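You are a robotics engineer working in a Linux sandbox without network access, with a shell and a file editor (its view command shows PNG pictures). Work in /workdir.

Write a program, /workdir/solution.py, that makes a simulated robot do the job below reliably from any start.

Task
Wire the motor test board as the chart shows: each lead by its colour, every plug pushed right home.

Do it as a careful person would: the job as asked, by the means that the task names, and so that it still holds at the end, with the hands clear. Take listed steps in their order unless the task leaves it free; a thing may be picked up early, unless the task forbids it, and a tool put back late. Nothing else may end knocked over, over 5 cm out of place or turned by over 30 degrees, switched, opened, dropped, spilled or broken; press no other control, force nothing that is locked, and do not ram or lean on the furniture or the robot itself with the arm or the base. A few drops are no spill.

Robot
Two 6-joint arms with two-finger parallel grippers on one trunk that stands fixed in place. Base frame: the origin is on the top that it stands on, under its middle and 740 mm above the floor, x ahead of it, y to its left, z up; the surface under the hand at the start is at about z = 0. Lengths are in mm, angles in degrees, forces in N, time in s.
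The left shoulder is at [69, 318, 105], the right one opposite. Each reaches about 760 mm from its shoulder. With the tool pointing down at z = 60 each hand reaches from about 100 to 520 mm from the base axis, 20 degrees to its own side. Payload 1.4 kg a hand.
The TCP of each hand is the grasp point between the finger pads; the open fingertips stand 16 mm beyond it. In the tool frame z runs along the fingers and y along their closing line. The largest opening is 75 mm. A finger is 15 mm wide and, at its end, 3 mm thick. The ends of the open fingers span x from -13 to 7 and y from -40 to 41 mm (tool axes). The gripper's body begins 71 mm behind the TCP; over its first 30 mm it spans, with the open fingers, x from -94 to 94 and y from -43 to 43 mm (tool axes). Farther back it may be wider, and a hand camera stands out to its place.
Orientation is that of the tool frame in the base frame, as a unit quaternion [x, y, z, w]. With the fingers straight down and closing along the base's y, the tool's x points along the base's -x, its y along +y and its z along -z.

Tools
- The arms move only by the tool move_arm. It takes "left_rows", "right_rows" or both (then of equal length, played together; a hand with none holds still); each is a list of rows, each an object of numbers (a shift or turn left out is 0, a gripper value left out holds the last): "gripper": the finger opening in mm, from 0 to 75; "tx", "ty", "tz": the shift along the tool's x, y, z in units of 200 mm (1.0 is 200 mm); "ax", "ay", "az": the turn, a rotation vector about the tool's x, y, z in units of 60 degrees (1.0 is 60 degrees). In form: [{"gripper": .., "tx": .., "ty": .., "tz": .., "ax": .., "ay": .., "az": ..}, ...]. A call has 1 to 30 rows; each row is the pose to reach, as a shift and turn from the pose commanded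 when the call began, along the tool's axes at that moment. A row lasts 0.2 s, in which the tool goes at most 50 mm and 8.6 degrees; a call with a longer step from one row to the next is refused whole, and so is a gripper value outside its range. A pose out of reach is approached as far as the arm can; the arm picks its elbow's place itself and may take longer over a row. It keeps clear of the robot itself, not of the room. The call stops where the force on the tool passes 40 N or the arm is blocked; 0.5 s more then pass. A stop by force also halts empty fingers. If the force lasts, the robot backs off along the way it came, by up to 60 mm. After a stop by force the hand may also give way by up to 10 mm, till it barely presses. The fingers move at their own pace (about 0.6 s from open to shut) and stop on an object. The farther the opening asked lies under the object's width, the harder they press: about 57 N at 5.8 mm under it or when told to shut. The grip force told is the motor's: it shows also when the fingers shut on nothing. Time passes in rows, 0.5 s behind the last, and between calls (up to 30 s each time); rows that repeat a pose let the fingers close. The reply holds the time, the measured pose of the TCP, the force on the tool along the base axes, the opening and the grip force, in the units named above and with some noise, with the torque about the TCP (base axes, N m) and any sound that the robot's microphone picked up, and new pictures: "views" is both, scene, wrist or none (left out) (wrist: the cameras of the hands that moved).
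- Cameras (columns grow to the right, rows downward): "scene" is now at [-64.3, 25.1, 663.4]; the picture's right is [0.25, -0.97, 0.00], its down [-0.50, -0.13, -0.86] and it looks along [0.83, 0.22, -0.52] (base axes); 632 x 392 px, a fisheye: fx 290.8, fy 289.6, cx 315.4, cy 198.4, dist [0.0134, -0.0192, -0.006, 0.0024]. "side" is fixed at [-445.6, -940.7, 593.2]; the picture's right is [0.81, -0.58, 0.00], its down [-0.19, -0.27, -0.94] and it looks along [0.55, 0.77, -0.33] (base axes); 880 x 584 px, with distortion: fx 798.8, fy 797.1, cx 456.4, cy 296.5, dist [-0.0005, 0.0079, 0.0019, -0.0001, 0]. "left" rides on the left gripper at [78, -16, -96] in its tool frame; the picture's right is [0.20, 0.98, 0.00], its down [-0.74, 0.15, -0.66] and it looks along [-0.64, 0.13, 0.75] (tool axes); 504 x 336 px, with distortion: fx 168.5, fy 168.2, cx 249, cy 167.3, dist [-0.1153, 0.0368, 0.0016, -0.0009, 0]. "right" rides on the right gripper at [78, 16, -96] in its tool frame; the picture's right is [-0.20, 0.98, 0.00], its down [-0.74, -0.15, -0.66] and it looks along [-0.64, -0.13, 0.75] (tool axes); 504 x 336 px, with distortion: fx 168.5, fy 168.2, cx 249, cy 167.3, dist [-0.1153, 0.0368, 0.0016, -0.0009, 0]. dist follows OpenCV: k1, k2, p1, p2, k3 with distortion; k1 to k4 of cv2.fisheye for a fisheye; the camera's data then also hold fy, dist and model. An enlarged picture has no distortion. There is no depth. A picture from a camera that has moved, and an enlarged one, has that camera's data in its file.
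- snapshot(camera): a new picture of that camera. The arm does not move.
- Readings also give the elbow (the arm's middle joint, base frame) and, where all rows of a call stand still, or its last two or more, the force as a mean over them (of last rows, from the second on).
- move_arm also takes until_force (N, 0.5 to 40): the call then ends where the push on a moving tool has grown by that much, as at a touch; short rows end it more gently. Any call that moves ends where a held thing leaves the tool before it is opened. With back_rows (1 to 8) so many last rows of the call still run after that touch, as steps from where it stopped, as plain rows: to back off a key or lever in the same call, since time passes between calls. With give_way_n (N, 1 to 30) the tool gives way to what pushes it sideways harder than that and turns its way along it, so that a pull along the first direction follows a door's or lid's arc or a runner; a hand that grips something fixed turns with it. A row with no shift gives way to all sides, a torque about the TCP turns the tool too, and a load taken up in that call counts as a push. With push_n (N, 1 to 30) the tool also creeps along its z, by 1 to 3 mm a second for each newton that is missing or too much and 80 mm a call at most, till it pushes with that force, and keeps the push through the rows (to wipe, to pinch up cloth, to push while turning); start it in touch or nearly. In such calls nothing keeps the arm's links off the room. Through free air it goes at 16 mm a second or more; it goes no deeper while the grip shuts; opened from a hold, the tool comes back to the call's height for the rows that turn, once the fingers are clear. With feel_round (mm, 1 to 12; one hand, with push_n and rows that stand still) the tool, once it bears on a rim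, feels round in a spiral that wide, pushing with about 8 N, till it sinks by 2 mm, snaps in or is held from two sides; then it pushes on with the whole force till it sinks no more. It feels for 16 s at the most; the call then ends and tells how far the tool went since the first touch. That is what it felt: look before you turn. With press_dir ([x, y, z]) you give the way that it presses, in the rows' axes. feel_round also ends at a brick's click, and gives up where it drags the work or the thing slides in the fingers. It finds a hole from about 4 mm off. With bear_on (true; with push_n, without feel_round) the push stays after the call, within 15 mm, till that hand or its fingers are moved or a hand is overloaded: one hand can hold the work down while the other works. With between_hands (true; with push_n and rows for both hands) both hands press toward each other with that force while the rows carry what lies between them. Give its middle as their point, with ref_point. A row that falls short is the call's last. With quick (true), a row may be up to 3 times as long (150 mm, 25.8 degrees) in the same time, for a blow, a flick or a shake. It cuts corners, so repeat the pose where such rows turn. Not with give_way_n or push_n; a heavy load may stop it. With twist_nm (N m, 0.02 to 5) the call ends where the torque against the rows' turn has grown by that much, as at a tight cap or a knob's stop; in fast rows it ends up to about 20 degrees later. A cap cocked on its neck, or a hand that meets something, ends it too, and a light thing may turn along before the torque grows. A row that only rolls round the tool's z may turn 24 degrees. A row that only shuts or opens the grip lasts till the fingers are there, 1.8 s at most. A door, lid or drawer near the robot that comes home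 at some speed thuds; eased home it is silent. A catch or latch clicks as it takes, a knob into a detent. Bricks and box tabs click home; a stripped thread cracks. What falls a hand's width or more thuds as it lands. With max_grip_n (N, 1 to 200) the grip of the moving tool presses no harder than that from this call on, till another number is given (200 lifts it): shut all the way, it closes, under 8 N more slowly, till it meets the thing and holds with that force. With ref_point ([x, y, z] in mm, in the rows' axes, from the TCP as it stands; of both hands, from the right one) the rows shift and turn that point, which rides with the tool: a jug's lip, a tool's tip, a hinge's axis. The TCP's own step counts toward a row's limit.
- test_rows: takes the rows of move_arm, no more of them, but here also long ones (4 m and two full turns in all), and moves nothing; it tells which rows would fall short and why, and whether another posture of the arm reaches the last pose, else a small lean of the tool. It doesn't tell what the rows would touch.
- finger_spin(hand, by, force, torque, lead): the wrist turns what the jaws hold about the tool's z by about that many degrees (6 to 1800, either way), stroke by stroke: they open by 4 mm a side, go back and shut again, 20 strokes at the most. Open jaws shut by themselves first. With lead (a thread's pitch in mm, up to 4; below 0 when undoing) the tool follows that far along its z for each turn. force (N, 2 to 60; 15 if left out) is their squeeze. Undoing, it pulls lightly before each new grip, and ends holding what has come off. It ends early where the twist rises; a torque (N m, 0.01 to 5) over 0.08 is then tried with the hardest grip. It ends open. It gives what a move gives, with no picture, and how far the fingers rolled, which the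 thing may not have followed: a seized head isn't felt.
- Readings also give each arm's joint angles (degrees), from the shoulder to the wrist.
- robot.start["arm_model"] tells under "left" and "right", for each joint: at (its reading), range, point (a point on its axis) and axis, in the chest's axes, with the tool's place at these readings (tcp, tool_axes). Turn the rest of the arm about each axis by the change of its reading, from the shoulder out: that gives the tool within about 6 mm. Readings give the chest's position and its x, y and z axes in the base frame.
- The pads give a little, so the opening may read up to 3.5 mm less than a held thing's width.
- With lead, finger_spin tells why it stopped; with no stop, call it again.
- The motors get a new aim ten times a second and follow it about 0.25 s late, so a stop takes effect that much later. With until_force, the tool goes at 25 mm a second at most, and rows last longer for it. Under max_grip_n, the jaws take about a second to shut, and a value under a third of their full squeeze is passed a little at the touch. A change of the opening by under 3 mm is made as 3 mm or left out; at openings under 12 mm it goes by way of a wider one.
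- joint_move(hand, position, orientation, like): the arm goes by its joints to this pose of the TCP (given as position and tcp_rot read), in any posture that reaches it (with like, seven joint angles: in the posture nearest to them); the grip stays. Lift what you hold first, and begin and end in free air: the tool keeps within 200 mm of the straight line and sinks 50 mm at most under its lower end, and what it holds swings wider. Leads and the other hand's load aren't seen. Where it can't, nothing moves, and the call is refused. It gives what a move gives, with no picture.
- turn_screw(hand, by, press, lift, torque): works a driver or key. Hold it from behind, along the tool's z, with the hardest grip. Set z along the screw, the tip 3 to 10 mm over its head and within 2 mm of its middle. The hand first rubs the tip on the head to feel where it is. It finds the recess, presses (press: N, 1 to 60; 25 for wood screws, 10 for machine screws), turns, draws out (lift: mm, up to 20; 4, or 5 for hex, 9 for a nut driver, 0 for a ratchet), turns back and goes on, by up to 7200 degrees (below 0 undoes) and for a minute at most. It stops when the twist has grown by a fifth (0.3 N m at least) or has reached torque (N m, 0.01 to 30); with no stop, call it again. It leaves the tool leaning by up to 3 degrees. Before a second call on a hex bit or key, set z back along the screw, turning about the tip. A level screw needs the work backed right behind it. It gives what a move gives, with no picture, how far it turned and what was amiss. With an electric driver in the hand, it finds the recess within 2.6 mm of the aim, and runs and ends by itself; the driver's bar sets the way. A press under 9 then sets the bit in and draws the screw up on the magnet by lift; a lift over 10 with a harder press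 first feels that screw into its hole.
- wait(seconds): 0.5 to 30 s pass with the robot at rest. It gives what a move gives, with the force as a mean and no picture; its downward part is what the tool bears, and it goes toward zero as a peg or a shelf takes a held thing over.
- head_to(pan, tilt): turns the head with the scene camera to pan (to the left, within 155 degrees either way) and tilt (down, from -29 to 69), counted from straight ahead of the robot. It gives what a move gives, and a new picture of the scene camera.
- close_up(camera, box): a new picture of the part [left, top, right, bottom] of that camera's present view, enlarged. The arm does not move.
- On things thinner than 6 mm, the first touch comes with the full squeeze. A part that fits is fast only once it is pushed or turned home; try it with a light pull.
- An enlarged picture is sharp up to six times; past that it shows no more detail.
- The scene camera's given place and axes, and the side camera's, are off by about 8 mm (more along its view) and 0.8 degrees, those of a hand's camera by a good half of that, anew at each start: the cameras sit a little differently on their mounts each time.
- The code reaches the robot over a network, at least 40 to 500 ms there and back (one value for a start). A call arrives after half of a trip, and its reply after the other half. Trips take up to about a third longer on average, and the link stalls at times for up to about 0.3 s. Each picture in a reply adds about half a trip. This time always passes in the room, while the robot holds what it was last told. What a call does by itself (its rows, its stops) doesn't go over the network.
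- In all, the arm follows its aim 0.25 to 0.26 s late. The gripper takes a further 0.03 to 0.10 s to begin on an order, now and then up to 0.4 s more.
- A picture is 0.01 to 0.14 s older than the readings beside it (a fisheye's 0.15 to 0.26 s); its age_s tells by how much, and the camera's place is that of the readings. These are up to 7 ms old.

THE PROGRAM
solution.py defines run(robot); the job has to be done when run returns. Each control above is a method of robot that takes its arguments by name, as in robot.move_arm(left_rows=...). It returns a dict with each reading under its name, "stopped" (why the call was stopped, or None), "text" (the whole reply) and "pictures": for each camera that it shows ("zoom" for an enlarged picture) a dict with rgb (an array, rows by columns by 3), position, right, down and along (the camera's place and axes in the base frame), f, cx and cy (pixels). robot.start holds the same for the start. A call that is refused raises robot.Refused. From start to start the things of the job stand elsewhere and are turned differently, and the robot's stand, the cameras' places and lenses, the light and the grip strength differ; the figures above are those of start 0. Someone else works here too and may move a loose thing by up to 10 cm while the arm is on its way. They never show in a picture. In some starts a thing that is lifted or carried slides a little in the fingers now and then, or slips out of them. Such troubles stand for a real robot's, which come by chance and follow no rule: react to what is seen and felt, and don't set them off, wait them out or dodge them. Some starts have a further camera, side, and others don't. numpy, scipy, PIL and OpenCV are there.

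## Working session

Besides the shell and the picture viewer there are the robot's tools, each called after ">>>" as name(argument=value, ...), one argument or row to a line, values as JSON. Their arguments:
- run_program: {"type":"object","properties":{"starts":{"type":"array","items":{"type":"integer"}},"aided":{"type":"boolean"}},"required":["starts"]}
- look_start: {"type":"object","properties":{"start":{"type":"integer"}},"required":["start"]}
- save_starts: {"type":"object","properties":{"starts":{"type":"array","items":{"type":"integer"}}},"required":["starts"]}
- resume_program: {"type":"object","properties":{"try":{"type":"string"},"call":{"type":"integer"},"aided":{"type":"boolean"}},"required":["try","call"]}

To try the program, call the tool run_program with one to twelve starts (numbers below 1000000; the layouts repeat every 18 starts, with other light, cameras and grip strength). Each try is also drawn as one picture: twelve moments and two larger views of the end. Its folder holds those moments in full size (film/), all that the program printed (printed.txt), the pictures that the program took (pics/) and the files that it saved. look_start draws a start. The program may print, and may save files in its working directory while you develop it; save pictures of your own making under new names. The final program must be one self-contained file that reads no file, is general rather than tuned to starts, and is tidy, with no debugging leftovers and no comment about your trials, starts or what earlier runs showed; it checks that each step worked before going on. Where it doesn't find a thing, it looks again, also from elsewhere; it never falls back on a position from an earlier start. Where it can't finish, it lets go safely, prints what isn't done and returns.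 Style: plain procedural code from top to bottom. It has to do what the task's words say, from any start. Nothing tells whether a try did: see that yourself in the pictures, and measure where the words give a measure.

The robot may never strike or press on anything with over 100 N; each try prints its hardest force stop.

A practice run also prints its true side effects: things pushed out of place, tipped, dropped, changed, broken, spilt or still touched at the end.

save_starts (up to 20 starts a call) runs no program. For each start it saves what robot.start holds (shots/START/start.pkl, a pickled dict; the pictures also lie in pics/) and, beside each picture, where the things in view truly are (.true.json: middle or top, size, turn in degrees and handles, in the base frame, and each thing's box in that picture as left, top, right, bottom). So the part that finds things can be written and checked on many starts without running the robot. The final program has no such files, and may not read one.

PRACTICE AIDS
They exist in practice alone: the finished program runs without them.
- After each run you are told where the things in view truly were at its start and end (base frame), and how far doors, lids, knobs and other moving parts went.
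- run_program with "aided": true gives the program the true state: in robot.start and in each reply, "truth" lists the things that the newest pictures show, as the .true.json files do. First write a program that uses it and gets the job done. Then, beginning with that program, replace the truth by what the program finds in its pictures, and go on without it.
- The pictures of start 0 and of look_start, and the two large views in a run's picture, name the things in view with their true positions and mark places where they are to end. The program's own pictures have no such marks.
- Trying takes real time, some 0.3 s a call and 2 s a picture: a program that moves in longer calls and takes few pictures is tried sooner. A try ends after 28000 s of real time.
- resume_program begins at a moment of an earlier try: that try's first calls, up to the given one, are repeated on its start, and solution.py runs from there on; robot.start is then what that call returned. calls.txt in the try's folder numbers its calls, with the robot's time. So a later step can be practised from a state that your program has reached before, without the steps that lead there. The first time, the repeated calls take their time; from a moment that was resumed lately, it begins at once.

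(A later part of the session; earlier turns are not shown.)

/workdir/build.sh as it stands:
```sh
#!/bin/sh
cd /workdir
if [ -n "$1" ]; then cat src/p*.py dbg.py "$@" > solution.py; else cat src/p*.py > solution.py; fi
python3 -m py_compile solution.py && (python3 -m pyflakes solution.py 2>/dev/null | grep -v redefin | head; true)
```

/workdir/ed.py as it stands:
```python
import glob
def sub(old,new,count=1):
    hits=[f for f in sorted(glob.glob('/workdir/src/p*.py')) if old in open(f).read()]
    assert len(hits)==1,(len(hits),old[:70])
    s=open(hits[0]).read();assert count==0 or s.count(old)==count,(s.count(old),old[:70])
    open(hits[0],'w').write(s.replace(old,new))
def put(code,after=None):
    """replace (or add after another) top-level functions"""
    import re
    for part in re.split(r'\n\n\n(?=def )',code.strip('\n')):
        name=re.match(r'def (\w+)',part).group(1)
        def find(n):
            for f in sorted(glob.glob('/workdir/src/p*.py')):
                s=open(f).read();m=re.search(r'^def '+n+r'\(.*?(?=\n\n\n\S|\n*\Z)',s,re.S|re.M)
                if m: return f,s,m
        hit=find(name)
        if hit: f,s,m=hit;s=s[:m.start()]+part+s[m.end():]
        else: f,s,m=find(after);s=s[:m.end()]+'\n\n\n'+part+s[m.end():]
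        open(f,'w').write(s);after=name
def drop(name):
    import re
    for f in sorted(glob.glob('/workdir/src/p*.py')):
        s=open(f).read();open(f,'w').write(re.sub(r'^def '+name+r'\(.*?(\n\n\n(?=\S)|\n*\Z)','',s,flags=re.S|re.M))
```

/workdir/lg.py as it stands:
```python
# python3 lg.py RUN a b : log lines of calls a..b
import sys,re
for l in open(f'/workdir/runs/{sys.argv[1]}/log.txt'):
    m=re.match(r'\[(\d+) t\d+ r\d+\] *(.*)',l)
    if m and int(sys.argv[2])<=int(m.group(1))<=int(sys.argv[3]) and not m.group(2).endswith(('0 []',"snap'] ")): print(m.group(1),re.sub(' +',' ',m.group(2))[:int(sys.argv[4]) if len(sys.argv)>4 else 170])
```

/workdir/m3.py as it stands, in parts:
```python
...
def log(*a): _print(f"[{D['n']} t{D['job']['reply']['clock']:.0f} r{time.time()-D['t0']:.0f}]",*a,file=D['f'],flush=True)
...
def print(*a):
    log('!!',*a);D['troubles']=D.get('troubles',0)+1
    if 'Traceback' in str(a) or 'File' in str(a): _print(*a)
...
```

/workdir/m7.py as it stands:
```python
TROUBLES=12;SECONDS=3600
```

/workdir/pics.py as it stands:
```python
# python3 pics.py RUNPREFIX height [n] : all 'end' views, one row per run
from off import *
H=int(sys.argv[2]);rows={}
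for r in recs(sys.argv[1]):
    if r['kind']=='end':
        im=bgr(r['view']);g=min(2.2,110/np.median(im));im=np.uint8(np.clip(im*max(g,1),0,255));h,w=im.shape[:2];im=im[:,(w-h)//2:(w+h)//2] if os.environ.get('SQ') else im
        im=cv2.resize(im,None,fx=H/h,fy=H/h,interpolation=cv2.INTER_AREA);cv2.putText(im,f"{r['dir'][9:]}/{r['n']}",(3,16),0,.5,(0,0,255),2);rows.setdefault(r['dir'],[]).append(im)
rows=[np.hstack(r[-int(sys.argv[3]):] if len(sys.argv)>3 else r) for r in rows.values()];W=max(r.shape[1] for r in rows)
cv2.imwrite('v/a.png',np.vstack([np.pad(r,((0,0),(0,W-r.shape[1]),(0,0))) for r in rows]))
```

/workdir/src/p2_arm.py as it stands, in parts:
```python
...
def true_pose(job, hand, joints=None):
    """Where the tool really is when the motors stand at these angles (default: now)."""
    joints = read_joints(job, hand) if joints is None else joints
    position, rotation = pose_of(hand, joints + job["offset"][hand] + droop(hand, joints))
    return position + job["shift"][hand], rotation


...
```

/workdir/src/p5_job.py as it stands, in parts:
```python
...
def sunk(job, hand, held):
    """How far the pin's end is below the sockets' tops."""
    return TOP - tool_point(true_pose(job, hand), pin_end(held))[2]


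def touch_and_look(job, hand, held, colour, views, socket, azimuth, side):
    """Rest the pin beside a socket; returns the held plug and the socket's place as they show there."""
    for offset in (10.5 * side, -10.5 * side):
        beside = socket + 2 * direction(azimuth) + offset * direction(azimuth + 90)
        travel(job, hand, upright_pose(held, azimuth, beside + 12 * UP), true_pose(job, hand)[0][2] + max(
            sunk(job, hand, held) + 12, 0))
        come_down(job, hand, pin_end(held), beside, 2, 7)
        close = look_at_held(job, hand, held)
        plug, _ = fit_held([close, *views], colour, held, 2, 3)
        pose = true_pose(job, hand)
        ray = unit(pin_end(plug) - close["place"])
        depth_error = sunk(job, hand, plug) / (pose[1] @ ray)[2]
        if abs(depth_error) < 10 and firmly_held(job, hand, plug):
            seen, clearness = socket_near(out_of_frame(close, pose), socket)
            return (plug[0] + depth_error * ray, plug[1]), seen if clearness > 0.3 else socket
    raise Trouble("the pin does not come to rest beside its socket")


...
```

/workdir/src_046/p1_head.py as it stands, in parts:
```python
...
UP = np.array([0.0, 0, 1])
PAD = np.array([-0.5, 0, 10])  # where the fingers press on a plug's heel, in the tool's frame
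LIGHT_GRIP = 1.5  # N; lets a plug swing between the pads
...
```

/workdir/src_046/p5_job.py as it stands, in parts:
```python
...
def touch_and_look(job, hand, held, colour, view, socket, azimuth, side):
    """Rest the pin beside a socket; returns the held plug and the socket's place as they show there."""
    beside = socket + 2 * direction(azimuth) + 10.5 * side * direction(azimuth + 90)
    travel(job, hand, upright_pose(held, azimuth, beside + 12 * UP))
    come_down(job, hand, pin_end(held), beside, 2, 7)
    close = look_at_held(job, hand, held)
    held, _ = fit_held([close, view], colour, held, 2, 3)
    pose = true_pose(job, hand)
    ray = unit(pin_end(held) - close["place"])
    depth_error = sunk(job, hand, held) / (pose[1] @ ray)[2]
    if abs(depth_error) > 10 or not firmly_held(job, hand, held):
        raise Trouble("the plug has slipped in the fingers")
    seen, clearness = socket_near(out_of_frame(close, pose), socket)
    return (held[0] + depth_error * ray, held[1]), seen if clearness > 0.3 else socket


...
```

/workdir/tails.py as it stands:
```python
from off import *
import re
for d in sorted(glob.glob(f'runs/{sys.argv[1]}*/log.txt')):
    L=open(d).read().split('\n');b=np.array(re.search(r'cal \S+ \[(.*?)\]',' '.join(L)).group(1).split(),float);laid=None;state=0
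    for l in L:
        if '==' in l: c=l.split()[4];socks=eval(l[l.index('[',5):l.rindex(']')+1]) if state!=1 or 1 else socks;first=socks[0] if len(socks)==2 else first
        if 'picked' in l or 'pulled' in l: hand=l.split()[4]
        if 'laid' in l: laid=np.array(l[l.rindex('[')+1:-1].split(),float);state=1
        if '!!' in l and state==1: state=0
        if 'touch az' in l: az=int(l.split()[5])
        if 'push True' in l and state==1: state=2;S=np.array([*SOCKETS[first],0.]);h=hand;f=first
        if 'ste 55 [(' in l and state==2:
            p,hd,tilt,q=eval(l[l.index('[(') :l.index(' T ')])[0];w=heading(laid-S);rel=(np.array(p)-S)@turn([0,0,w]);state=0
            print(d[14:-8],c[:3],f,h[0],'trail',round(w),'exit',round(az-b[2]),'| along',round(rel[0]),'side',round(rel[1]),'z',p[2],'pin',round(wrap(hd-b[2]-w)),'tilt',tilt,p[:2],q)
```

```bash
cd /workdir && export OMP_NUM_THREADS=1 && python3 - <<'E'
from ed import *
sub('''beside + 12 * UP), true_pose(job, hand)[0][2] + max(
            sunk(job, hand, held) + 12, 0))''','''beside + 12 * UP))''')
sub('PAD = np.array([-0.5, 0, 10])','PAD = np.array([-1.5, 0, 10])')
E
(python3 mock.py 046_start0; python3 mock.py 046_start9) & python3 mock.py 046_start1; wait; ls runs | tr '\n' ' ' | cut -c1-2500
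```

```text
046_start0 [321.4 202.8   0.2] 12 1071 cpu 57 | yellow l91 lay[ 15 149] l77 | green r80 put[  49 -249] l80 lay[  15 -149] l79 | blue l94 lay[ 85 260] l80 | white r80 put[  49 -249] l80 lay[  40 -243] l80 | black l91 lay[-193 -195] l79 | red l84 lay[-117  232] l79
046_start9 [334.4 -10.   -0.9] 12 1013 cpu 57 | yellow l79 lay[ 13 147] l76 | green r79 lay[  17 -150] r76 | blue l79 lay[160 257] l80 | white r89 lay[ 133 -262] r80 | black l77 lay[ -54 -256] r78 | red l76 lay[-181  -12] l81
046_start1 [293.2 191.6   1.2] 12 1117 cpu 60 | yellow l118 put[ 99 319] l80 lay[ 17 151] l77 | green r87 put[   0 -250] l81 lay[  13 -147] l80 | blue l84 lay[ 87 261] l80 | white r69 put[   0 -250] l81 lay[  38 -242] l81 | black l83 lay[-218  -73] l77 | red l77 lay[ 30 199] l70
046_start13 [274.1 309.3   2.1] 12 1101 cpu 63 | yellow l133 put[ 49 320] l80 lay[ 19 153] l79 | green r80 put[  49 -320] l80 lay[  23 -156] l79 | blue l91 lay[ 60 253] l80 | white r73 put[  49 -320] l80 lay[  50 -248] l80 | black l91 lay[-216 -149] l77 | red l91 lay[-179  194] l80
002_start0 003_start0 004_start0 005_start0 006_start0 007_start0 008_start0 009_start0 010_start0 011_start0 012_start0 013_start0 014_start0 015_start1 015_start2 015_start3 015_start4 015_start5 015_start6 016_start1 016_start2 016_start3 016_start4 017_start6 018_start6 019_start0 020_start0 020_start2 020_start4 020_start6 021_start2 021_start4 021_start8 021_start9 022_start2 022_start4 022_start6 022_start9 023_start0 023_start2 023_start6 023_start9 024_start0 024_start2 024_start6 024_start9 025_start0 025_start2 025_start6 025_start9 026_start0 026_start2 026_start6 026_start9 027_start9 028_start6 029_start9 030_start6 031_start0 031_start15 031_start4 031_start6 032_start0 033_start1 033_start13 033_start6 033_start8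 034_start1 034_start13 034_start6 034_start8 035_start15 035_start4 035_start7 035_start8 036_start10 036_start14 036_start16 036_start8 037_start10 037_start14 037_start17 037_start8 038_start10 038_start16 038_start17 038_start4 040_start17 040_start35 040_start53 040_start71 041_start17 041_start35 041_start53 041_start71 042_start10 042_start16 042_start17 042_start4 043_start17 043_start35 043_start53 043_start71 044_start10 044_start16 044_start17 044_start4 045_start0 045_start1 045_start13 045_start9 046_start0 046_start1 046_start13 046_start9 
```

```bash
cd /workdir && echo 'TROUBLES=12;SECONDS=2400' > m7.py && ./build.sh m3.py m7.py
```

```text
(no output)
```

>>> run_program(
  starts=[2,3,5,11],
  aided=true,
)

```text
start 2: the program ran to its end; ended at 1610 s after 1214 calls; force stops 0; side effects: none; picture: runs/047_start2/film.png
truly, at the start (base frame, mm): red lead middle [209.0, 579.0, 3.0]; red plug middle [214.0, 494.0, 6.0], turned 17.0 degrees; red plug middle [254.0, 507.0, 6.0], turned -162.0 degrees; black lead middle [293.0, 634.0, 3.0]; black plug middle [293.0, 549.0, 6.0], turned 14.0 degrees; black plug middle [333.0, 560.0, 6.0], turned -165.0 degrees; blue lead middle [470.0, 516.0, 3.0]; blue plug middle [445.0, 435.0, 6.0], turned -3.0 degrees; blue plug middle [487.0, 433.0, 6.0], turned 178.0 degrees; yellow lead middle [586.0, 600.0, 3.0]; yellow plug middle [531.0, 535.0, 6.0], turned -27.0 degrees; yellow plug middle [569.0, 517.0, 6.0], turned 154.0 degrees; green lead middle [472.0, -463.0, 3.0]; green plug middle [425.0, -393.0, 6.0], turned -160.0 degrees; green plug middle [465.0, -379.0, 6.0], turned 19.0 degrees; white lead middle [625.0, -414.0, 3.0]
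truly, at the end (base frame, mm): red lead middle [209.0, 579.0, 3.0]; red plug middle [214.0, 494.0, 6.0], turned 17.0 degrees; red plug middle [254.0, 507.0, 6.0], turned -162.0 degrees; black lead middle [302.0, 273.0, 9.0]; black plug middle [312.0, 296.0, 8.0], turned -96.0 degrees; black plug middle [349.0, 176.0, 17.0], turned 36.0 degrees; blue lead middle [434.0, 102.0, 76.0]; blue plug middle [443.0, 151.0, 44.0], turned 134.0 degrees; blue plug middle [366.0, 123.0, 44.0], turned 172.0 degrees; yellow lead middle [417.0, 95.0, 50.0]; yellow plug middle [435.0, 77.0, 44.0], turned 175.0 degrees; yellow plug middle [361.0, 73.0, 44.0], turned -15.0 degrees; green lead middle [420.0, 0.0, 66.0]; green plug middle [356.0, 17.0, 44.0], turned 69.0 degrees; green plug middle [428.0, 0.0, 44.0], turned 17.0 degrees; white lead middle [382.0, -23.0, 83.0]
8 seated 10 troubles 2514 s

start 3: the program ran to its end; ended at 1639 s after 1143 calls; force stops 3, the hardest at 40 N; side effects: none; picture: runs/047_start3/film.png
truly, at the start (base frame, mm): red lead middle [127.0, 495.0, 3.0]; red plug middle [112.0, 412.0, 6.0], turned 3.0 degrees; red plug middle [153.0, 415.0, 6.0], turned -175.0 degrees; black lead middle [307.0, 409.0, 3.0]; black plug middle [321.0, 325.0, 6.0], turned 23.0 degrees; black plug middle [359.0, 342.0, 6.0], turned -156.0 degrees; blue lead middle [483.0, 404.0, 3.0]; blue plug middle [453.0, 325.0, 6.0], turned -7.0 degrees; blue plug middle [495.0, 321.0, 6.0], turned 174.0 degrees; yellow lead middle [603.0, 412.0, 3.0]; yellow plug middle [567.0, 336.0, 6.0], turned -11.0 degrees; yellow plug middle [609.0, 328.0, 6.0], turned 170.0 degrees; green lead middle [438.0, -551.0, 3.0]; green plug middle [413.0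, -470.0, 6.0], turned -177.0 degrees; green plug middle [455.0, -468.0, 6.0], turned 3.0 degrees; white lead middle [604.0, -550.0, 3.0]
truly, at the end (base frame, mm): red lead middle [297.0, -21.0, 90.0]; red plug middle [265.0, -71.0, 44.0], turned 7.0 degrees; red plug middle [266.0, 58.0, 44.0], turned 107.0 degrees; black lead middle [329.0, -74.0, 80.0]; black plug middle [265.0, -139.0, 44.0], turned 62.0 degrees; black plug middle [337.0, -32.0, 44.0], turned 67.0 degrees; blue lead middle [437.0, 37.0, 96.0]; blue plug middle [380.0, 46.0, 44.0], turned 118.0 degrees; blue plug middle [454.0, 82.0, 44.0], turned 127.0 degrees; yellow lead middle [432.0, 8.0, 55.0]; yellow plug middle [459.0, 0.0, 46.0], turned 121.0 degrees; yellow plug middle [379.0, -4.0, 44.0], turned -111.0 degrees; green lead middle [439.0, -77.0, 52.0]; green plug middle [379.0, -60.0, 44.0], turned 104.0 degrees; green plug middle [453.0, -70.0, 44.0], turned 54.0 degrees; white lead middle [438.0, -140.0, 98.0]
12 seated 4 troubles 2250 s

start 5: the program ran to its end; ended at 1645 s after 1184 calls; force stops 0; side effects: none; picture: runs/047_start5/film.png
truly, at the start (base frame, mm): red lead middle [154.0, 804.0, 3.0]; red plug middle [145.0, 720.0, 6.0], turned 8.0 degrees; red plug middle [186.0, 727.0, 6.0], turned -171.0 degrees; black lead middle [438.0, 722.0, 3.0]; black plug middle [381.0, 660.0, 6.0], turned -29.0 degrees; black plug middle [417.0, 640.0, 6.0], turned 153.0 degrees; blue lead middle [299.0, 743.0, 3.0]; blue plug middle [289.0, 659.0, 6.0], turned 7.0 degrees; blue plug middle [330.0, 664.0, 6.0], turned -172.0 degrees; yellow lead middle [521.0, 681.0, 3.0]; yellow plug middle [471.0, 612.0, 6.0], turned -22.0 degrees; yellow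 plug middle [510.0, 597.0, 6.0], turned 159.0 degrees; green lead middle [389.0, -213.0, 3.0]; green plug middle [378.0, -129.0, 6.0], turned 173.0 degrees; green plug middle [419.0, -134.0, 6.0], turned -7.0 degrees; white lead middle [462.0, -288.0, 3.0]
truly, at the end (base frame, mm): red lead middle [214.0, 253.0, 69.0]; red plug middle [204.0, 196.0, 44.0], turned -173.0 degrees; red plug middle [191.0, 324.0, 45.0], turned 88.0 degrees; black lead middle [265.0, 177.0, 66.0]; black plug middle [211.0, 128.0, 44.0], turned 156.0 degrees; black plug middle [272.0, 243.0, 44.0], turned -127.0 degrees; blue lead middle [366.0, 341.0, 97.0]; blue plug middle [375.0, 368.0, 45.0], turned -99.0 degrees; blue plug middle [312.0, 330.0, 45.0], turned -86.0 degrees; yellow lead middle [377.0, 295.0, 66.0]; yellow plug middle [382.0, 292.0, 45.0], turned -117.0 degrees; yellow plug middle [311.0, 275.0, 44.0], turned -162.0 degrees; green lead middle [364.0, 227.0, 59.0]; green plug middle [316.0, 219.0, 44.0], turned 141.0 degrees; green plug middle [391.0, 217.0, 44.0], turned 142.0 degrees; white lead middle [361.0, 136.0, 69.0]
12 seated 5 troubles 2368 s

start 11: the program ran to its end; ended at 1627 s after 1127 calls; force stops 0; side effects: none; picture: runs/047_start11/film.png
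truly, at the start (base frame, mm): red lead middle [114.0, 802.0, 3.0]; red plug middle [90.0, 721.0, 6.0], turned -3.0 degrees; red plug middle [132.0, 720.0, 6.0], turned 178.0 degrees; black lead middle [305.0, 745.0, 3.0]; black plug middle [258.0, 675.0, 6.0], turned -20.0 degrees; black plug middle [298.0, 661.0, 6.0], turned 161.0 degrees; blue lead middle [391.0, 702.0, 3.0]; blue plug middle [355.0, 625.0, 6.0], turned -11.0 degrees; blue plug middle [396.0, 617.0, 6.0], turned 170.0 degrees; yellow lead middle [498.0, 742.0, 3.0]; yellow plug middle [455.0, 669.0, 6.0], turned -17.0 degrees; yellow plug middle [495.0, 658.0, 6.0], turned 164.0 degrees; green lead middle [378.0, -185.0, 3.0]; green plug middle [355.0, -103.0, 6.0], turned -178.0 degrees; green plug middle [397.0, -103.0, 6.0], turned 1.0 degrees; white lead middle [538.0, -276.0, 3.0]
truly, at the end (base frame, mm): red lead middle [114.0, 802.0, 3.0]; red plug middle [90.0, 721.0, 6.0], turned -3.0 degrees; red plug middle [132.0, 720.0, 6.0], turned 178.0 degrees; black lead middle [413.0, 702.0, 8.0]; black plug middle [380.0, 624.0, 6.0], turned -9.0 degrees; black plug middle [417.0, 618.0, 5.0], turned -13.0 degrees; blue lead middle [310.0, 534.0, 34.0]; blue plug middle [374.0, 470.0, 30.0], turned -22.0 degrees; blue plug middle [250.0, 594.0, 6.0], turned 133.0 degrees; yellow lead middle [329.0, 689.0, 11.0]; yellow plug middle [326.0, 649.0, 6.0], turned -157.0 degrees; yellow plug middle [281.0, 734.0, 8.0], turned 167.0 degrees; green lead middle [418.0, 360.0, 69.0]; green plug middle [434.0, 395.0, 47.0], turned 4.0 degrees; green plug middle [360.0, 386.0, 48.0], turned -113.0 degrees; white lead middle [538.0, -276.0, 3.0]
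2 seated 11 troubles 2462 s
```

```bash
cd /workdir; python3 ev.py 047; python3 tails.py 047 | cut -c1-110; python3 pics.py 047 420; python3 -c "
import cv2,numpy as np
a=cv2.imread('v/a.png');cv2.imwrite('v/a.png',np.hstack(np.split(a,4)))"
```

```text
# 047_start11
76:yel2 l121 put | 101:yel2 l80 sw t. OK | 157:yel1 l65 !cannot be stood up put | 188:yel1 l56 sw t. OK | 238:gre2 l95 !cannot be stood up put | 277:gre2 l53 sw t. OK | 332:gre1 l93 put | 369:gre1 l86 sw t. OK | 425:blu2 l93 <the held thing l> !stopped in row 1 (left | 478:blu2 l39 <pop, pop'] ['nex> BOARD [ 4.6 147.9 23.9] sw !pin does not come to r put BOARD [ 9.4 -5.9 -2.7] | 543:blu2 hov l68 sw t.... t.... t.... !does not go into socke put BOARD [20.7 -3.1 -6. ] !has come out of socket | 729:blu2 l77 sw sw !pin does not come to r put | 817:blu2 l-82 put !has come out of socket | 842:blu2 l73 sw sw sw !cannot be stood up put BOARD [-1.7 1. 0.5] | 936:blu2 l85 sw sw sw !cannot be stood up put BOARD [ 2.5 -0.5 -0.7] | 1032:blu2 l95 sw sw <the held thing l> !stopped in row 2 (left | 1123:blu2
# 047_start2
75:yel2 l96 sw t.. OK | 144:yel1 l91 sw t. OK | 211:gre2 r80 sw t... OK | 273:gre1 r50 sw t. OK | 332:blu2 l77 sw t. OK | 387:blu1 l77 sw t. OK | 451:whi2 r-46 put | 488:whi2 r66 !cannot be stood up put | 517:whi2 hov !does not show clearly | 558:whi2 !fingers did not close  | 577:whi2 r75 <the held thing l> !stopped in row 1 (righ | 616:whi2 r56 sw t. OK | 670:whi1 r80 put | 696:whi1 r90 sw t. OK | 753:bla2 l88 sw !has slipped in fingers put | 821:bla2 l79 !cannot be stood up put | 854:bla2 hov l80 sw t.... t.... t.... !does not go into socke put | 1010:bla2 l63 sw t.... !pin does not come to r put | 1097:bla2 l74 sw !pin does not come to r put | 1157:bla2 l64 sw !pin does not come to r put | 1210:bla2
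# 047_start3
75:yel2 l93 sw t. OK | 134:yel1 l60 sw t. OK | 192:gre2 r85 sw t.. OK | 263:gre1 r53 sw t.. OK | 325:blu2 l79 sw t. OK | 386:blu1 l83 <the held thing l> !stopped in row 1 (left | 426:blu1 hov <pop', 'the force> !stopped in row 1 (righ | 462:blu1 hov l111 put | 490:blu1 l88 sw t. OK | 553:whi2 !fingers did not close  | 584:whi2 r68 sw t. OK | 639:whi1 r72 sw t. OK | 699:bla2 l80 put | 725:bla2 l82 put | 749:bla2 hov l71 put | 775:bla2 l74 put | 799:bla2 l80 put | 822:bla2 l65 put | 845:bla2 l60 put | 868:bla2 r80 !cannot be stood up put | 901:bla2 r77 sw t. OK | 960:bla1 r97 sw t. OK | 1022:red2 l73 sw t. OK | 1091:red1 l73 sw t. OK
# 047_start5
74:yel2 l114 put | 97:yel2 l86 sw t. OK | 157:yel1 l73 sw sw t. OK | 223:gre2 r80 put | 251:gre2 l79 sw !has slipped in fingers put | 298:gre2 hov l78 sw t. OK | 360:gre1 l90 sw t. OK | 413:blu2 l92 sw !has slipped in fingers put | 475:blu2 l82 sw t. OK | 531:blu1 l80 sw t. OK | 589:whi2 r79 put | 617:whi2 l78 sw t. OK | 676:whi1 l90 put | 709:whi1 l79 sw t. OK | 767:bla2 l109 put | 803:bla2 l74 sw t. OK | 863:bla1 l61 sw t. OK | 918:red2 !arm does not follow | 931:red2 l90 <the held thing l> <stopped (left ha> !stopped in row 1 (left | 977:red2 hov l81 sw t. OK | 1037:red1 !does not show clearly | 1083:red1 l74 <pop'] ['put_down> put BOARD [-2.4 1.8 0.8] | 1121:red1 hov l60 sw t. OK
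11 yel B l trail 133 exit 1 | along 174 side -37 z 9 pin 18 tilt 78 [26, 191] 0.62
11 gre C l trail -131 exit -12 | along 180 side 30 z 8 pin -15 tilt 85 [19, -193] 1.09
2 yel B l trail 132 exit -25 | along 164 side -51 z 5 pin -5 tilt 74 [45, 194] 0.73
2 gre C r trail -132 exit 46 | along 141 side 56 z 16 pin 10 tilt 64 [63, -180] 0.8
2 blu A l trail 78 exit -16 | along 170 side -39 z 5 pin -21 tilt 90 [189, 272] 0.46
2 whi D r trail -114 exit 38 | along 69 side 21 z 5 pin -60 tilt 79 [107, -186] 0.74
3 yel B l trail 132 exit -37 | along 158 side -59 z 7 pin -17 tilt 68 [54, 195] 0.74
3 gre C r trail -132 exit 31 | along 129 side 73 z 14 pin 20 tilt 61 [84, -183] 0.96
3 blu A l trail 72 exit -29 | along 109 side -3 z 5 pin 41 tilt 82 [152, 217] 0.88
3 whi D r trail -84 exit 22 | along 159 side 33 z 5 pin 26 tilt 90 [166, -269] 0.88
3 bla FUSE OUT r trail -84 exit 39 | along 113 side 65 z 5 pin 33 tilt 86 [5, -213] 0.9
3 red BATTERY l trail -138 exit -50 | along 128 side 7 z 9 pin -19 tilt 85 [-162, -1] 1.09
5 yel B l trail 98 exit -6 | along 199 side -51 z 6 pin -17 tilt 83 [140, 242] 0.91
5 gre C l trail -130 exit -20 | along 144 side -4 z 18 pin -4 tilt 81 [20, -145] 1.06
5 blu A l trail 121 exit 6 | along 176 side 14 z 5 pin 29 tilt 92 [13, 257] 0.96
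5 whi D l trail -160 exit -70 | along 161 side 25 z 8 pin 0 tilt 83 [-27, -191] 0.87
5 bla FUSE OUT l trail 175 exit -52 | along 65 side 74 z 5 pin -14 tilt 81 [-143, -177] 0.95
5 red BATTERY l trail 62 exit 66 | along 16 side -127 z 35 pin -178 tilt 76 [47, 44] 0.49
```

View /workdir/v/a.png

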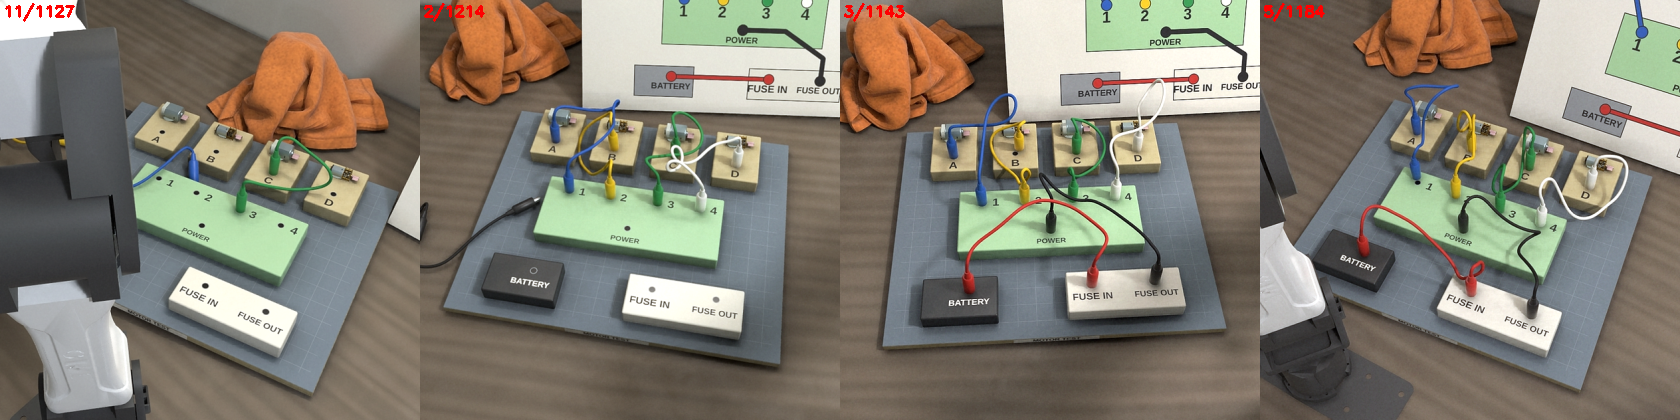

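```bash
cd /workdir && export OMP_NUM_THREADS=1 && for a in "047_start11 157 187" "047_start11 238 276" "047_start11 425 520" "047_start2 488 516" "047_start2 577 615" "047_start2 753 853" "047_start3 386 461" "047_start3 868 900" "047_start5 251 297" "047_start5 413 474" "047_start5 918 976"; do echo $a; python3 lg.py $a 190 | grep -e held -e shut -e swung -e picked -e '>>' -e free -e anchor| sed 's/\[(\[.*//; s/the commanded pose is now the measured one//;s/stopped in row//'; done
```

```text
047_start11 157 187
161 anchor left [ 0.1 1.4 -1.7 0.8 0.3 0.1]
174 shut 9.9 [-1.4 1.2 4.2]
175 picked left [-4.4 0. 14.4] 65 9.9
179 held [-1.2 -0. 14. ] 61.9 exp 64.9 0.73 9.9 
179 free 9.9 1.8/3 4.7/12 10.8/17 14.7/18
047_start11 238 276
248 anchor left [-0.3 -0.3 2.9 -1.4 -1.7 0.1]
259 shut 10.1 [-0.1 -0.4 1.6]
260 picked left [-0.7 0. 13.4] 95 10.1
266 held [ 0.2 -0.1 13.2] 99.4 exp 95.2 0.84 9.9 
266 free 9.9 2.1/0 5.2/14 12.7/15 13.3/18
047_start11 425 520
453 shut 10.4 [ 0.3 1.9 -0.4]
454 picked left [ 0.5 0. 11. ] 93 10.4
460 held [-0.7 -0.3 10.7] 89.5 exp 92.6 0.84 10.4 
470 >> [' 1 (left hand): the held thing left the tool; '] ['stand_up', 'swing', 'press_on']
470 anchor left [-0. 0.3 -0.7 0.5 0.4 -0.3]
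471 !! blue lead:  1 (left hand): the held thing left the tool; 
471 free 0.0 27,17,0.6,11.4 25,20,2.2,11.4 23,21,3.7,11.4 18,22,3.4,11.6 8,22,2.8,11.0
493 shut 9.9 [0.6 0.7 2.1]
494 picked left [-1.5 0. 12.4] 39 9.9
496 >> ['heard: pop, pop'] ['next_plug', 'lay_other_plug']
500 held [-1.6 0.2 12.4] 38.6 exp 39.2 0.67 9.9 
515 swung at [59 90 21] 23 18,27,1.4,10.8 17,30,2.3,11.0 14,32,3.2,11.0 10,30,3.6,10.8 5,32,4.0,11.0 2,33,4.5,11.0
516 held [-2.8 -0.6 7.7] 9.9 exp 24.0 0.61 10.1 
518 held [-2.9 -0.6 7.9] 9.9 exp 24.0 0.57 10.1 
047_start2 488 516
501 shut 10.0 [4.4 0. 1.9]
502 picked right [-5.1 0. 10.7] 66 10.0
508 free 10.0 2.2/3 5.3/13 11.7/17 14.3/20
047_start2 577 615
589 shut 10.4 [ 0.6 0.4 -0.4]
590 picked right [-1.7 0. 9.9] 75 10.4
596 held [-0.9 0.3 9.7] 78.5 exp 74.7 0.6 10.4 []
608 >> [' 1 (right hand): the held thing left the tool; '] ['stand_up', 'swing', 'set_grip']
608 anchor right [ 0.4 -0.6 -0. 0.7 -1. -0.1]
609 !! white lead:  1 (right hand): the held thing left the tool; 
609 free 0.0 24,14,-0.7,11.2 19,19,1.4,11.1 15,23,2.1,11.1 11,28,2.1,10.9 7,31,2.7,11.1 3,31,3.3,11.1 -5,30,3.0,10.9
047_start2 753 853
786 shut 10.4 [-1.2 0. -0.3]
787 picked left [-1.4 0. 11.6] 88 10.4
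794 held [-1.1 0.2 11.4] 81.2 exp 88.0 0.65 10.4 
806 swung at [ -56 -112 21] -6 28,16,0.4,11.2 24,19,1.3,11.4 20,21,2.0,11.4 11,25,1.5,11.4 -2,28,0.8,11.1
807 held [-0.4 2.1 12. ] 36.3 exp 24.0 0.39 10.0 
809 held [-1. -0. 8.3] -1.9 exp 24.0 0.37 10.0 
811 held [-1.4 0. 8.9] -1.9 exp 24.0 0.4 10.0 
811 free 10.0 28,16,0.4,11.2 24,19,1.3,11.4 20,21,2.0,11.4 11,25,1.5,11.4 -2,28,0.8,11.1
834 shut 10.4 [-1.2 0.2 -0.1]
835 picked left [-1.3 0. 11.7] 79 10.4
841 held [ 2.9 -0.3 12.9] 77.5 exp 79.4 0.42 10.4 
843 held [ 2.7 -0.2 13. ] 76.2 exp 79.4 0.49 10.4 
845 held [ 2.6 0.1 13.3] 74.7 exp 79.4 0.55 10.4 
845 free 10.4 28,16,0.4,11.2 24,19,1.3,11.4 20,21,2.0,11.4 11,25,1.5,11.4 -2,28,0.8,11.1
047_start3 386 461
401 shut 10.4 [-3.2 1.2 -4.1]
402 picked left [-3.8 0. 6.3] 83 10.4
406 held [-2.6 0.1 6.3] 83.1 exp 83.1 0.88 10.4 
418 >> [' 1 (left hand): the held thing left the tool; '] ['stand_up', 'swing', 'press_on']
418 anchor left [ 0. 0.9 -1. 3.4 -0.8 -0.3]
419 !! blue lead:  1 (left hand): the held thing left the tool; 
419 free 0.0 25,18,-0.5,11.4 23,19,1.3,11.6 20,23,2.3,11.6 17,26,3.0,12.0 11,26,3.0,12.5 3,27,2.8,12.0
454 >> ['heard: pop', ' 1 (right hand): the force on the tool passed its limit at 40 N (the readings are from after the stop); '] ['take_p
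454 anchor right [ 0.2 2.1 0.8 -2. 1.7 -0.4]
455 free 0.0 25,18,-0.5,11.4 23,19,1.3,11.6 20,23,2.3,11.6 17,26,3.0,12.0 11,26,3.0,12.5 3,27,2.8,12.0
047_start3 868 900
884 shut 9.9 [-0. 0.5 3.2]
885 picked right [-2.2 0. 13.8] 80 9.9
892 held [-1.4 -0.1 14. ] 78.6 exp 79.5 0.61 9.9 
892 free 9.9 1.9/3 5.1/12 10.8/15 12.4/21
047_start5 251 297
264 shut 10.5 [ 0.4 -0.7 1.5]
265 picked left [-2.1 0. 11.8] 79 10.5
271 held [-2.7 0.2 11. ] 79.2 exp 78.8 0.73 10.5 
284 swung at [ 59 -42 21] 4 26,15,0.1,11.2 25,19,2.0,11.5 24,20,3.4,11.5 23,21,4.2,11.5 21,23,5.3,11.5 11,24,3.8,11.5 -4,27,2.2,11.0
285 held [-2.2 0.8 11.5] 42.6 exp 24.0 0.38 10.0 
287 held [-2.8 0. 9.6] -0.3 exp 24.0 0.46 10.0 
289 held [-2.7 0.1 10.2] -1.2 exp 24.0 0.45 10.0 
289 free 10.0 26,15,0.1,11.2 25,19,2.0,11.5 24,20,3.4,11.5 23,21,4.2,11.5 21,23,5.3,11.5 11,24,3.8,11.5 -4,27,2.2,11.0
047_start5 413 474
439 shut 10.5 [ 2.7 1.7 -1.1]
440 picked left [-0.1 0. 10.5] 92 10.5
446 held [-0.8 -0. 10.2] 89.2 exp 92.4 0.77 10.5 
461 swung at [59 90 21] 4 27,15,-0.5,11.2 24,21,1.6,11.5 22,22,2.9,11.5 22,23,4.0,11.5 19,26,4.5,11.5 13,27,4.2,11.5 9,29,4.0,11.5 5,31,4.4,11.5 -10,30,2.1,11.0
462 held [-0.8 -0.2 6.2] -7.5 exp 24.0 0.45 10.0 
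464 held [-0.8 -0.3 6.2] -7.5 exp 24.0 0.43 10.0 
466 held [-0.8 -0.3 6.1] -7.4 exp 24.0 0.37 10.0 
466 free 10.0 27,15,-0.5,11.2 24,21,1.6,11.5 22,22,2.9,11.5 22,23,4.0,11.5 19,26,4.5,11.5 13,27,4.2,11.5 9,29,4.0,11.5 5,31,4.4,11.5 -10,30,2.1,11.0
047_start5 918 976
923 anchor left [-4.9 15.5 3.3 -6.6 0.9 5. ]
924 free 39.8 2.2/5 5.1/14 10.3/16 10.4/15
951 shut 10.5 [-0.8 2.1 0.1]
952 picked left [ 0.7 0. 10.5] 90 10.5
959 held [ 0.6 0.1 10.3] 88.8 exp 90.2 0.82 10.5 
968 >> [' 1 (left hand): the held thing left the tool; '] ['stand_up', 'swing', 'press_on']
968 anchor left [ 0.2 -0.4 -0.5 0.8 0.5 0.4]
969 >> ['stopped (left hand): the held thing left the tool; '] ['swing', 'press_on', 'anchor']
969 !! red lead:  1 (left hand): the held thing left the tool; 
969 free 0.0 27,17,-0.2,11.2 24,18,0.3,11.2 16,20,-0.0,11.0 8,26,0.7,11.0
```

```bash
cd /workdir && export OMP_NUM_THREADS=1 && cat > swings.py <<'E'
import glob,re,numpy as np,sys
A=[]
for d in sorted(sum((glob.glob(f'runs/{p}*/log.txt') for p in sys.argv[1:]),[])):
    cur=None;last=None
    for l in open(d):
        if '==' in l: cur=None
        if 'touch' in l and cur: cur[-1]=cur[-1][:-1] or cur[-1];cur=None
        if ' held [' in l:
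            m=re.search(r'held \[(.*?)\] (\S+) exp (\S+) (\S+) (\S+)',l);h=np.array(m.group(1).split(),float);last=(h[0],h[2],float(m.group(2)),float(m.group(5)))
            if cur: cur[-1].append(last)
        if 'swung' in l:
            S=np.array([x.split(',') for x in re.findall(r'-?\d+,-?\d+,\S+,\S+',l)],float);cur=[last,S,[]];A.append(cur)
for b,S,a in sorted(A,key=lambda x:(x[1][:,3].max(),x[0][0])):
    if a and b[2]>50: print(f"o{S[:,3].max()} x{b[0]:.0f} z{b[1]:.0f} a{b[2]:.0f} L{S[:,2].max():.1f} {S[-2,0]:.0f}>{S[-1,0]:.0f}={a[-1][2]:.0f}",end=' | ')
E
python3 swings.py 046 047; echo; python3 lg.py 047_start2 890 1096 130 | grep -e touch -e down -e held -e push -e anchor | sed 's/\[(\[.*//' | head -40; python3 lg.py 047_start3 725 775 170 | grep -v see; grep cal runs/047*/log.txt | cut -c1-130
```

```text
o10.6 x-3 z12 a97 L14.6 30>29=101 | o10.7 x-2 z12 a69 L4.4 9>1=22 | o10.7 x0 z11 a74 L0.5 7>-1=20 | o10.7 x1 z8 a80 L4.8 4>2=30 | o10.8 x-3 z9 a96 L12.3 34>33=99 | o10.8 x-2 z12 a62 L3.7 3>-2=18 | o10.8 x-2 z9 a86 L10.4 33>32=96 | o10.8 x-2 z12 a92 L14.0 29>26=97 | o10.8 x-2 z11 a72 L4.3 9>1=20 | o10.8 x-2 z10 a82 L10.3 28>28=86 | o10.8 x-2 z11 a80 L8.6 29>26=82 | o10.8 x-1 z10 a90 L3.1 8>1=24 | o10.8 x-1 z12 a66 L3.2 3>-3=14 | o10.8 x-1 z12 a64 L2.9 5>-3=12 | o10.8 x-0 z10 a88 L4.0 3>0=18 | o10.8 x0 z9 a70 L4.3 6>2=28 | o10.8 x0 z10 a82 L3.5 5>-0=20 | o10.8 x1 z11 a85 L3.1 7>1=26 | o10.8 x1 z8 a84 L11.1 32>32=103 | o10.8 x1 z12 a91 L3.2 5>1=21 | o10.8 x1 z11 a65 L3.5 4>-0=30 | o10.8 x2 z11 a91 L4.7 7>2=34 | o10.8 x2 z9 a84 L3.8 6>2=25 | o10.8 x2 z9 a74 L10.4 27>27=84 | o10.8 x2 z12 a74 L4.9 4>-24=54 | o10.8 x2 z12 a80 L0.6 5>-3=12 | o10.8 x2 z10 a88 L3.9 3>1=31 | o10.8 x3 z10 a72 L1.8 5>-0=28 | o10.9 x-2 z9 a93 L3.8 5>2=38 | o10.9 x-2 z11 a76 L1.7 4>-1=22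 | o10.9 x0 z7 a85 L5.5 4>-6=21 | o10.9 x1 z12 a90 L2.7 7>-2=22 | o10.9 x1 z9 a67 L2.5 6>1=31 | o10.9 x1 z10 a92 L3.0 3>0=31 | o10.9 x2 z10 a76 L3.5 3>-7=16 | o10.9 x2 z9 a90 L1.7 5>-0=27 | o10.9 x3 z9 a106 L2.7 5>2=25 | o11.0 x-4 z8 a84 L5.8 8>2=25 | o11.0 x-3 z10 a83 L4.2 7>1=32 | o11.0 x-3 z6 a58 L3.8 6>1=29 | o11.0 x-3 z8 a62 L3.6 3>-3=13 | o11.0 x-2 z6 a65 L1.7 5>-2=24 | o11.0 x-2 z11 a82 L8.4 2>-6=31 | o11.0 x-2 z10 a77 L3.3 6>1=28 | o11.0 x-2 z11 a82 L4.1 7>2=32 | o11.0 x-2 z12 a78 L2.5 5>-2=12 | o11.0 x-1 z9 a65 L3.8 6>1=35 | o11.0 x-1 z10 a95 L2.8 3>2=22 | o11.0 x-0 z11 a64 L2.5 7>0=21 | o11.0 x-0 z12 a80 L1.0 6>-0=14 | o11.0 x0 z12 a75 L3.9 4>0=22 | o11.0 x0 z8 a103 L9.2 11>-4=46 | o11.0 x0 z9 a74 L3.2 5>-0=22 | o11.0 x0 z11 a76 L3.5 6>-0=20 | o11.0 x1 z9 a79 L0.8 4>-1=18 | o11.0 x1 z8 a76 L7.4 21>2=39 | o11.1 x-3 z6 a67 L3.0 4>-5=15 | o11.1 x-3 z8 a61 L2.3 7>-1=23 | o11.1 x-3 z11 a84 L2.5 7>2=21 | o11.1 x-2 z9 a70 L2.1 11>-3=20 | o11.1 x-0 z6 a57 L2.4 3>-0=23 | o11.1 x0 z10 a95 L3.9 7>0=23 | o11.1 x0 z10 a61 L3.6 7>1=19 | o11.1 x1 z7 a70 L1.7 7>1=21 | o11.1 x1 z11 a91 L3.3 6>-0=21 | o11.1 x3 z10 a78 L3.5 6>-1=25 | o11.2 x-3 z10 a63 L2.0 4>-1=16 | o11.2 x-2 z10 a58 L1.3 4>-2=11 | o11.2 x-2 z11 a64 L2.0 6>-4=44 | o11.2 x-1 z10 a89 L2.4 8>0=30 | o11.2 x-1 z9 a89 L2.5 7>1=34 | o11.2 x-1 z9 a84 L2.1 4>-1=19 | o11.2 x-0 z9 a77 L2.3 10>2=25 | o11.2 x-0 z10 a83 L5.3 7>-5=9 | o11.2 x0 z9 a88 L3.6 6>2=31 | o11.2 x0 z9 a79 L2.1 9>2=22 | o11.2 x0 z11 a89 L2.8 10>2=22 | o11.2 x0 z9 a63 L2.2 4>-1=27 | o11.2 x1 z11 a76 L2.2 4>-3=18 | o11.2 x1 z10 a81 L2.5 4>-1=26 | o11.2 x1 z7 a62 L1.3 3>1=19 | o11.2 x3 z11 a94 L2.1 3>0=63 | o11.4 x-2 z12 a82 L2.7 10>2=30 | o11.4 x-2 z8 a76 L3.9 10>-5=22 | o11.4 x-1 z11 a81 L2.0 11>-2=-2 | o11.4 x1 z6 a51 L4.6 7>2=27 | o11.5 x-3 z11 a79 L5.3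 11>-4=-1 | o11.5 x-2 z10 a64 L2.5 9>0=12 | o11.5 x-2 z9 a83 L3.5 3>-3=6 | o11.5 x-2 z12 a65 L3.5 10>-6=26 | o11.5 x-2 z11 a82 L5.7 11>2=17 | o11.5 x-1 z11 a83 L1.3 8>1=14 | o11.5 x-1 z10 a89 L4.5 5>-10=-7 | o11.5 x1 z12 a89 L1.5 6>-0=14 | o11.6 x-2 z8 a72 L1.1 6>-2=25 | 
891 held [-4.2 -0.1 3.4] 18.2 exp 24.0 0.43 9.9 
893 held [-3.1 -0.9 7.8] 21.7 exp 24.0 0.42 9.9 
895 held [-3.3 -0.9 8.2] 21.7 exp 24.0 0.47 9.9 
900 held [-3.5 -0.9 8.5] 21.7 exp 21.7 0.52 9.9 
905 held [-3.4 -0.9 8.4] 21.7 exp 21.7 0.5 9.9 
905 touch az -60 hinge [-8. 0.1 16.8] socket off [ 5.2 -2.7] 0.58
914 down [-3.1 3.7 0.6]
923 down [ 1.1 -2.8 0.5]
932 down [-0.1 -3.3 -0. ]
935 down [ 0.5 -1.7 0.5]
939 held [-3.3 -0.9 8.3] 21.6 exp 21.7 0.46 9.9 
939 touch az -60 hinge [-7.8 0.1 16.6] socket off [ 5.3 -3. ] 0.55
948 down [-0.7 -2. 0.3]
957 down [ 1.2 -2.2 0.7]
960 down [-0.7 0.2 0.9]
969 down [-0.9 -0.9 -0.2]
974 held [-3.3 -0.9 8.3] 21.5 exp 21.7 0.43 9.9 
979 held [-3.3 -0.9 8.3] 21.5 exp 21.7 0.43 9.9 
979 touch az -60 hinge [-7.9 0.1 16.9] socket off [ 5.4 -2.9] 0.57
984 down [-0.9 0.7 0.6]
987 down [ 1. -1.6 1.1]
992 down [ 1.2 -1.9 -0. ]
1001 down [-1.1 -2.1 -0.1]
1006 put down [-50 250 6]
1029 held [-3.3 0.2 7.7] 61.4 exp 63.3 0.56 10.0 
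1042 held [-4.1 -0.2 5.6] 19.3 exp 24.0 0.44 10.0 
1044 held [-4.8 -0.8 5.3] 22.2 exp 24.0 0.48 10.0 
1046 held [-4.8 -0.8 5.3] 22.4 exp 24.0 0.51 10.0 
1050 held [-5. -0.8 5.4] 22.6 exp 22.4 0.54 10.0 
1054 held [-4.9 -0.8 5.5] 22.4 exp 22.4 0.54 10.0 
1054 touch az -60 hinge [-9.8 0.2 14.1] socket off [ 5.1 -2.9] 0.58
1061 down [-0.4 -1.6 -0.2]
1065 down [ 0. -1.3 -0.3]
1069 down [ 0.5 -1.4 0.5]
1078 down [-0.7 -0.9 0.2]
1083 held [-4.9 -0.9 5.4] 22.6 exp 22.4 0.54 10.0 
1088 held [-4.9 -0.9 5.4] 22.6 exp 22.4 0.54 10.0 
1093 put down [-100 250 6]
725 == black ['FUSE OUT', 'POWER'] 
734 ste 55 [([-51, 319, 5], 66, 93, 0.78), ([-25, 300, 5], 26, 88, 0.7)] T [([-43, 319, 7], 88), ([-17, 299, 6], 90)]
734 plan left 1 28 [ 25. -14. 133. 59. 97. -90.]
739 shut 10.4 [-0.9 0.9 -0.2]
740 picked left [-2.3 0. 11.4] 82 10.4
744 put down [-50 320 6]
749 == black ['FUSE OUT', 'POWER'] 
755 ste 170 [([-30, 305, 5], 29, 92, 0.99), ([-50, 323, 5], 64, 85, 0.98), ([-56, 288, 75], 31, 67, 0.41)] T [([-41, 319, 7], 87), ([-20, 301, 6], 90)]
761 ste 55 [([-48, 320, 5], 61, 82, 0.79), ([-27, 302, 5], 28, 87, 0.6)] T [([-41, 319, 7], 87), ([-20, 301, 6], 90)]
761 plan left -4 28 [ 24. -13. 134. 58. 97. -90.]
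765 shut 10.6 [-0.5 3.9 -0.6]
766 picked left [-4.5 0. 8.9] 71 10.6
770 put down [-50 320 6]
775 == black ['FUSE OUT', 'POWER'] 
runs/047_start11/log.txt:[65 t104 r65] cal 0.75 [277.4 263.3  -0.6] ['left', 'right'] [1, 6, 6]
runs/047_start2/log.txt:[64 t97 r63] cal 0.53 [309.9  48.1  -5.9] ['left', 'right'] [1, 6, 6]
runs/047_start3/log.txt:[64 t101 r64] cal 0.58 [332.7 -27.4  -0.1] ['left', 'right'] [1, 6, 6]
runs/047_start5/log.txt:[63 t90 r60] cal 0.56 [276.9 240.1   4.5] ['left', 'right'] [1, 6, 6]
```

```bash
cd /workdir && export OMP_NUM_THREADS=1 && H=260 python3 show.py 047_start2:d904,d936,d968,d1055,d1082,d1090,d1143,d1148
```

```text
(no output)
```

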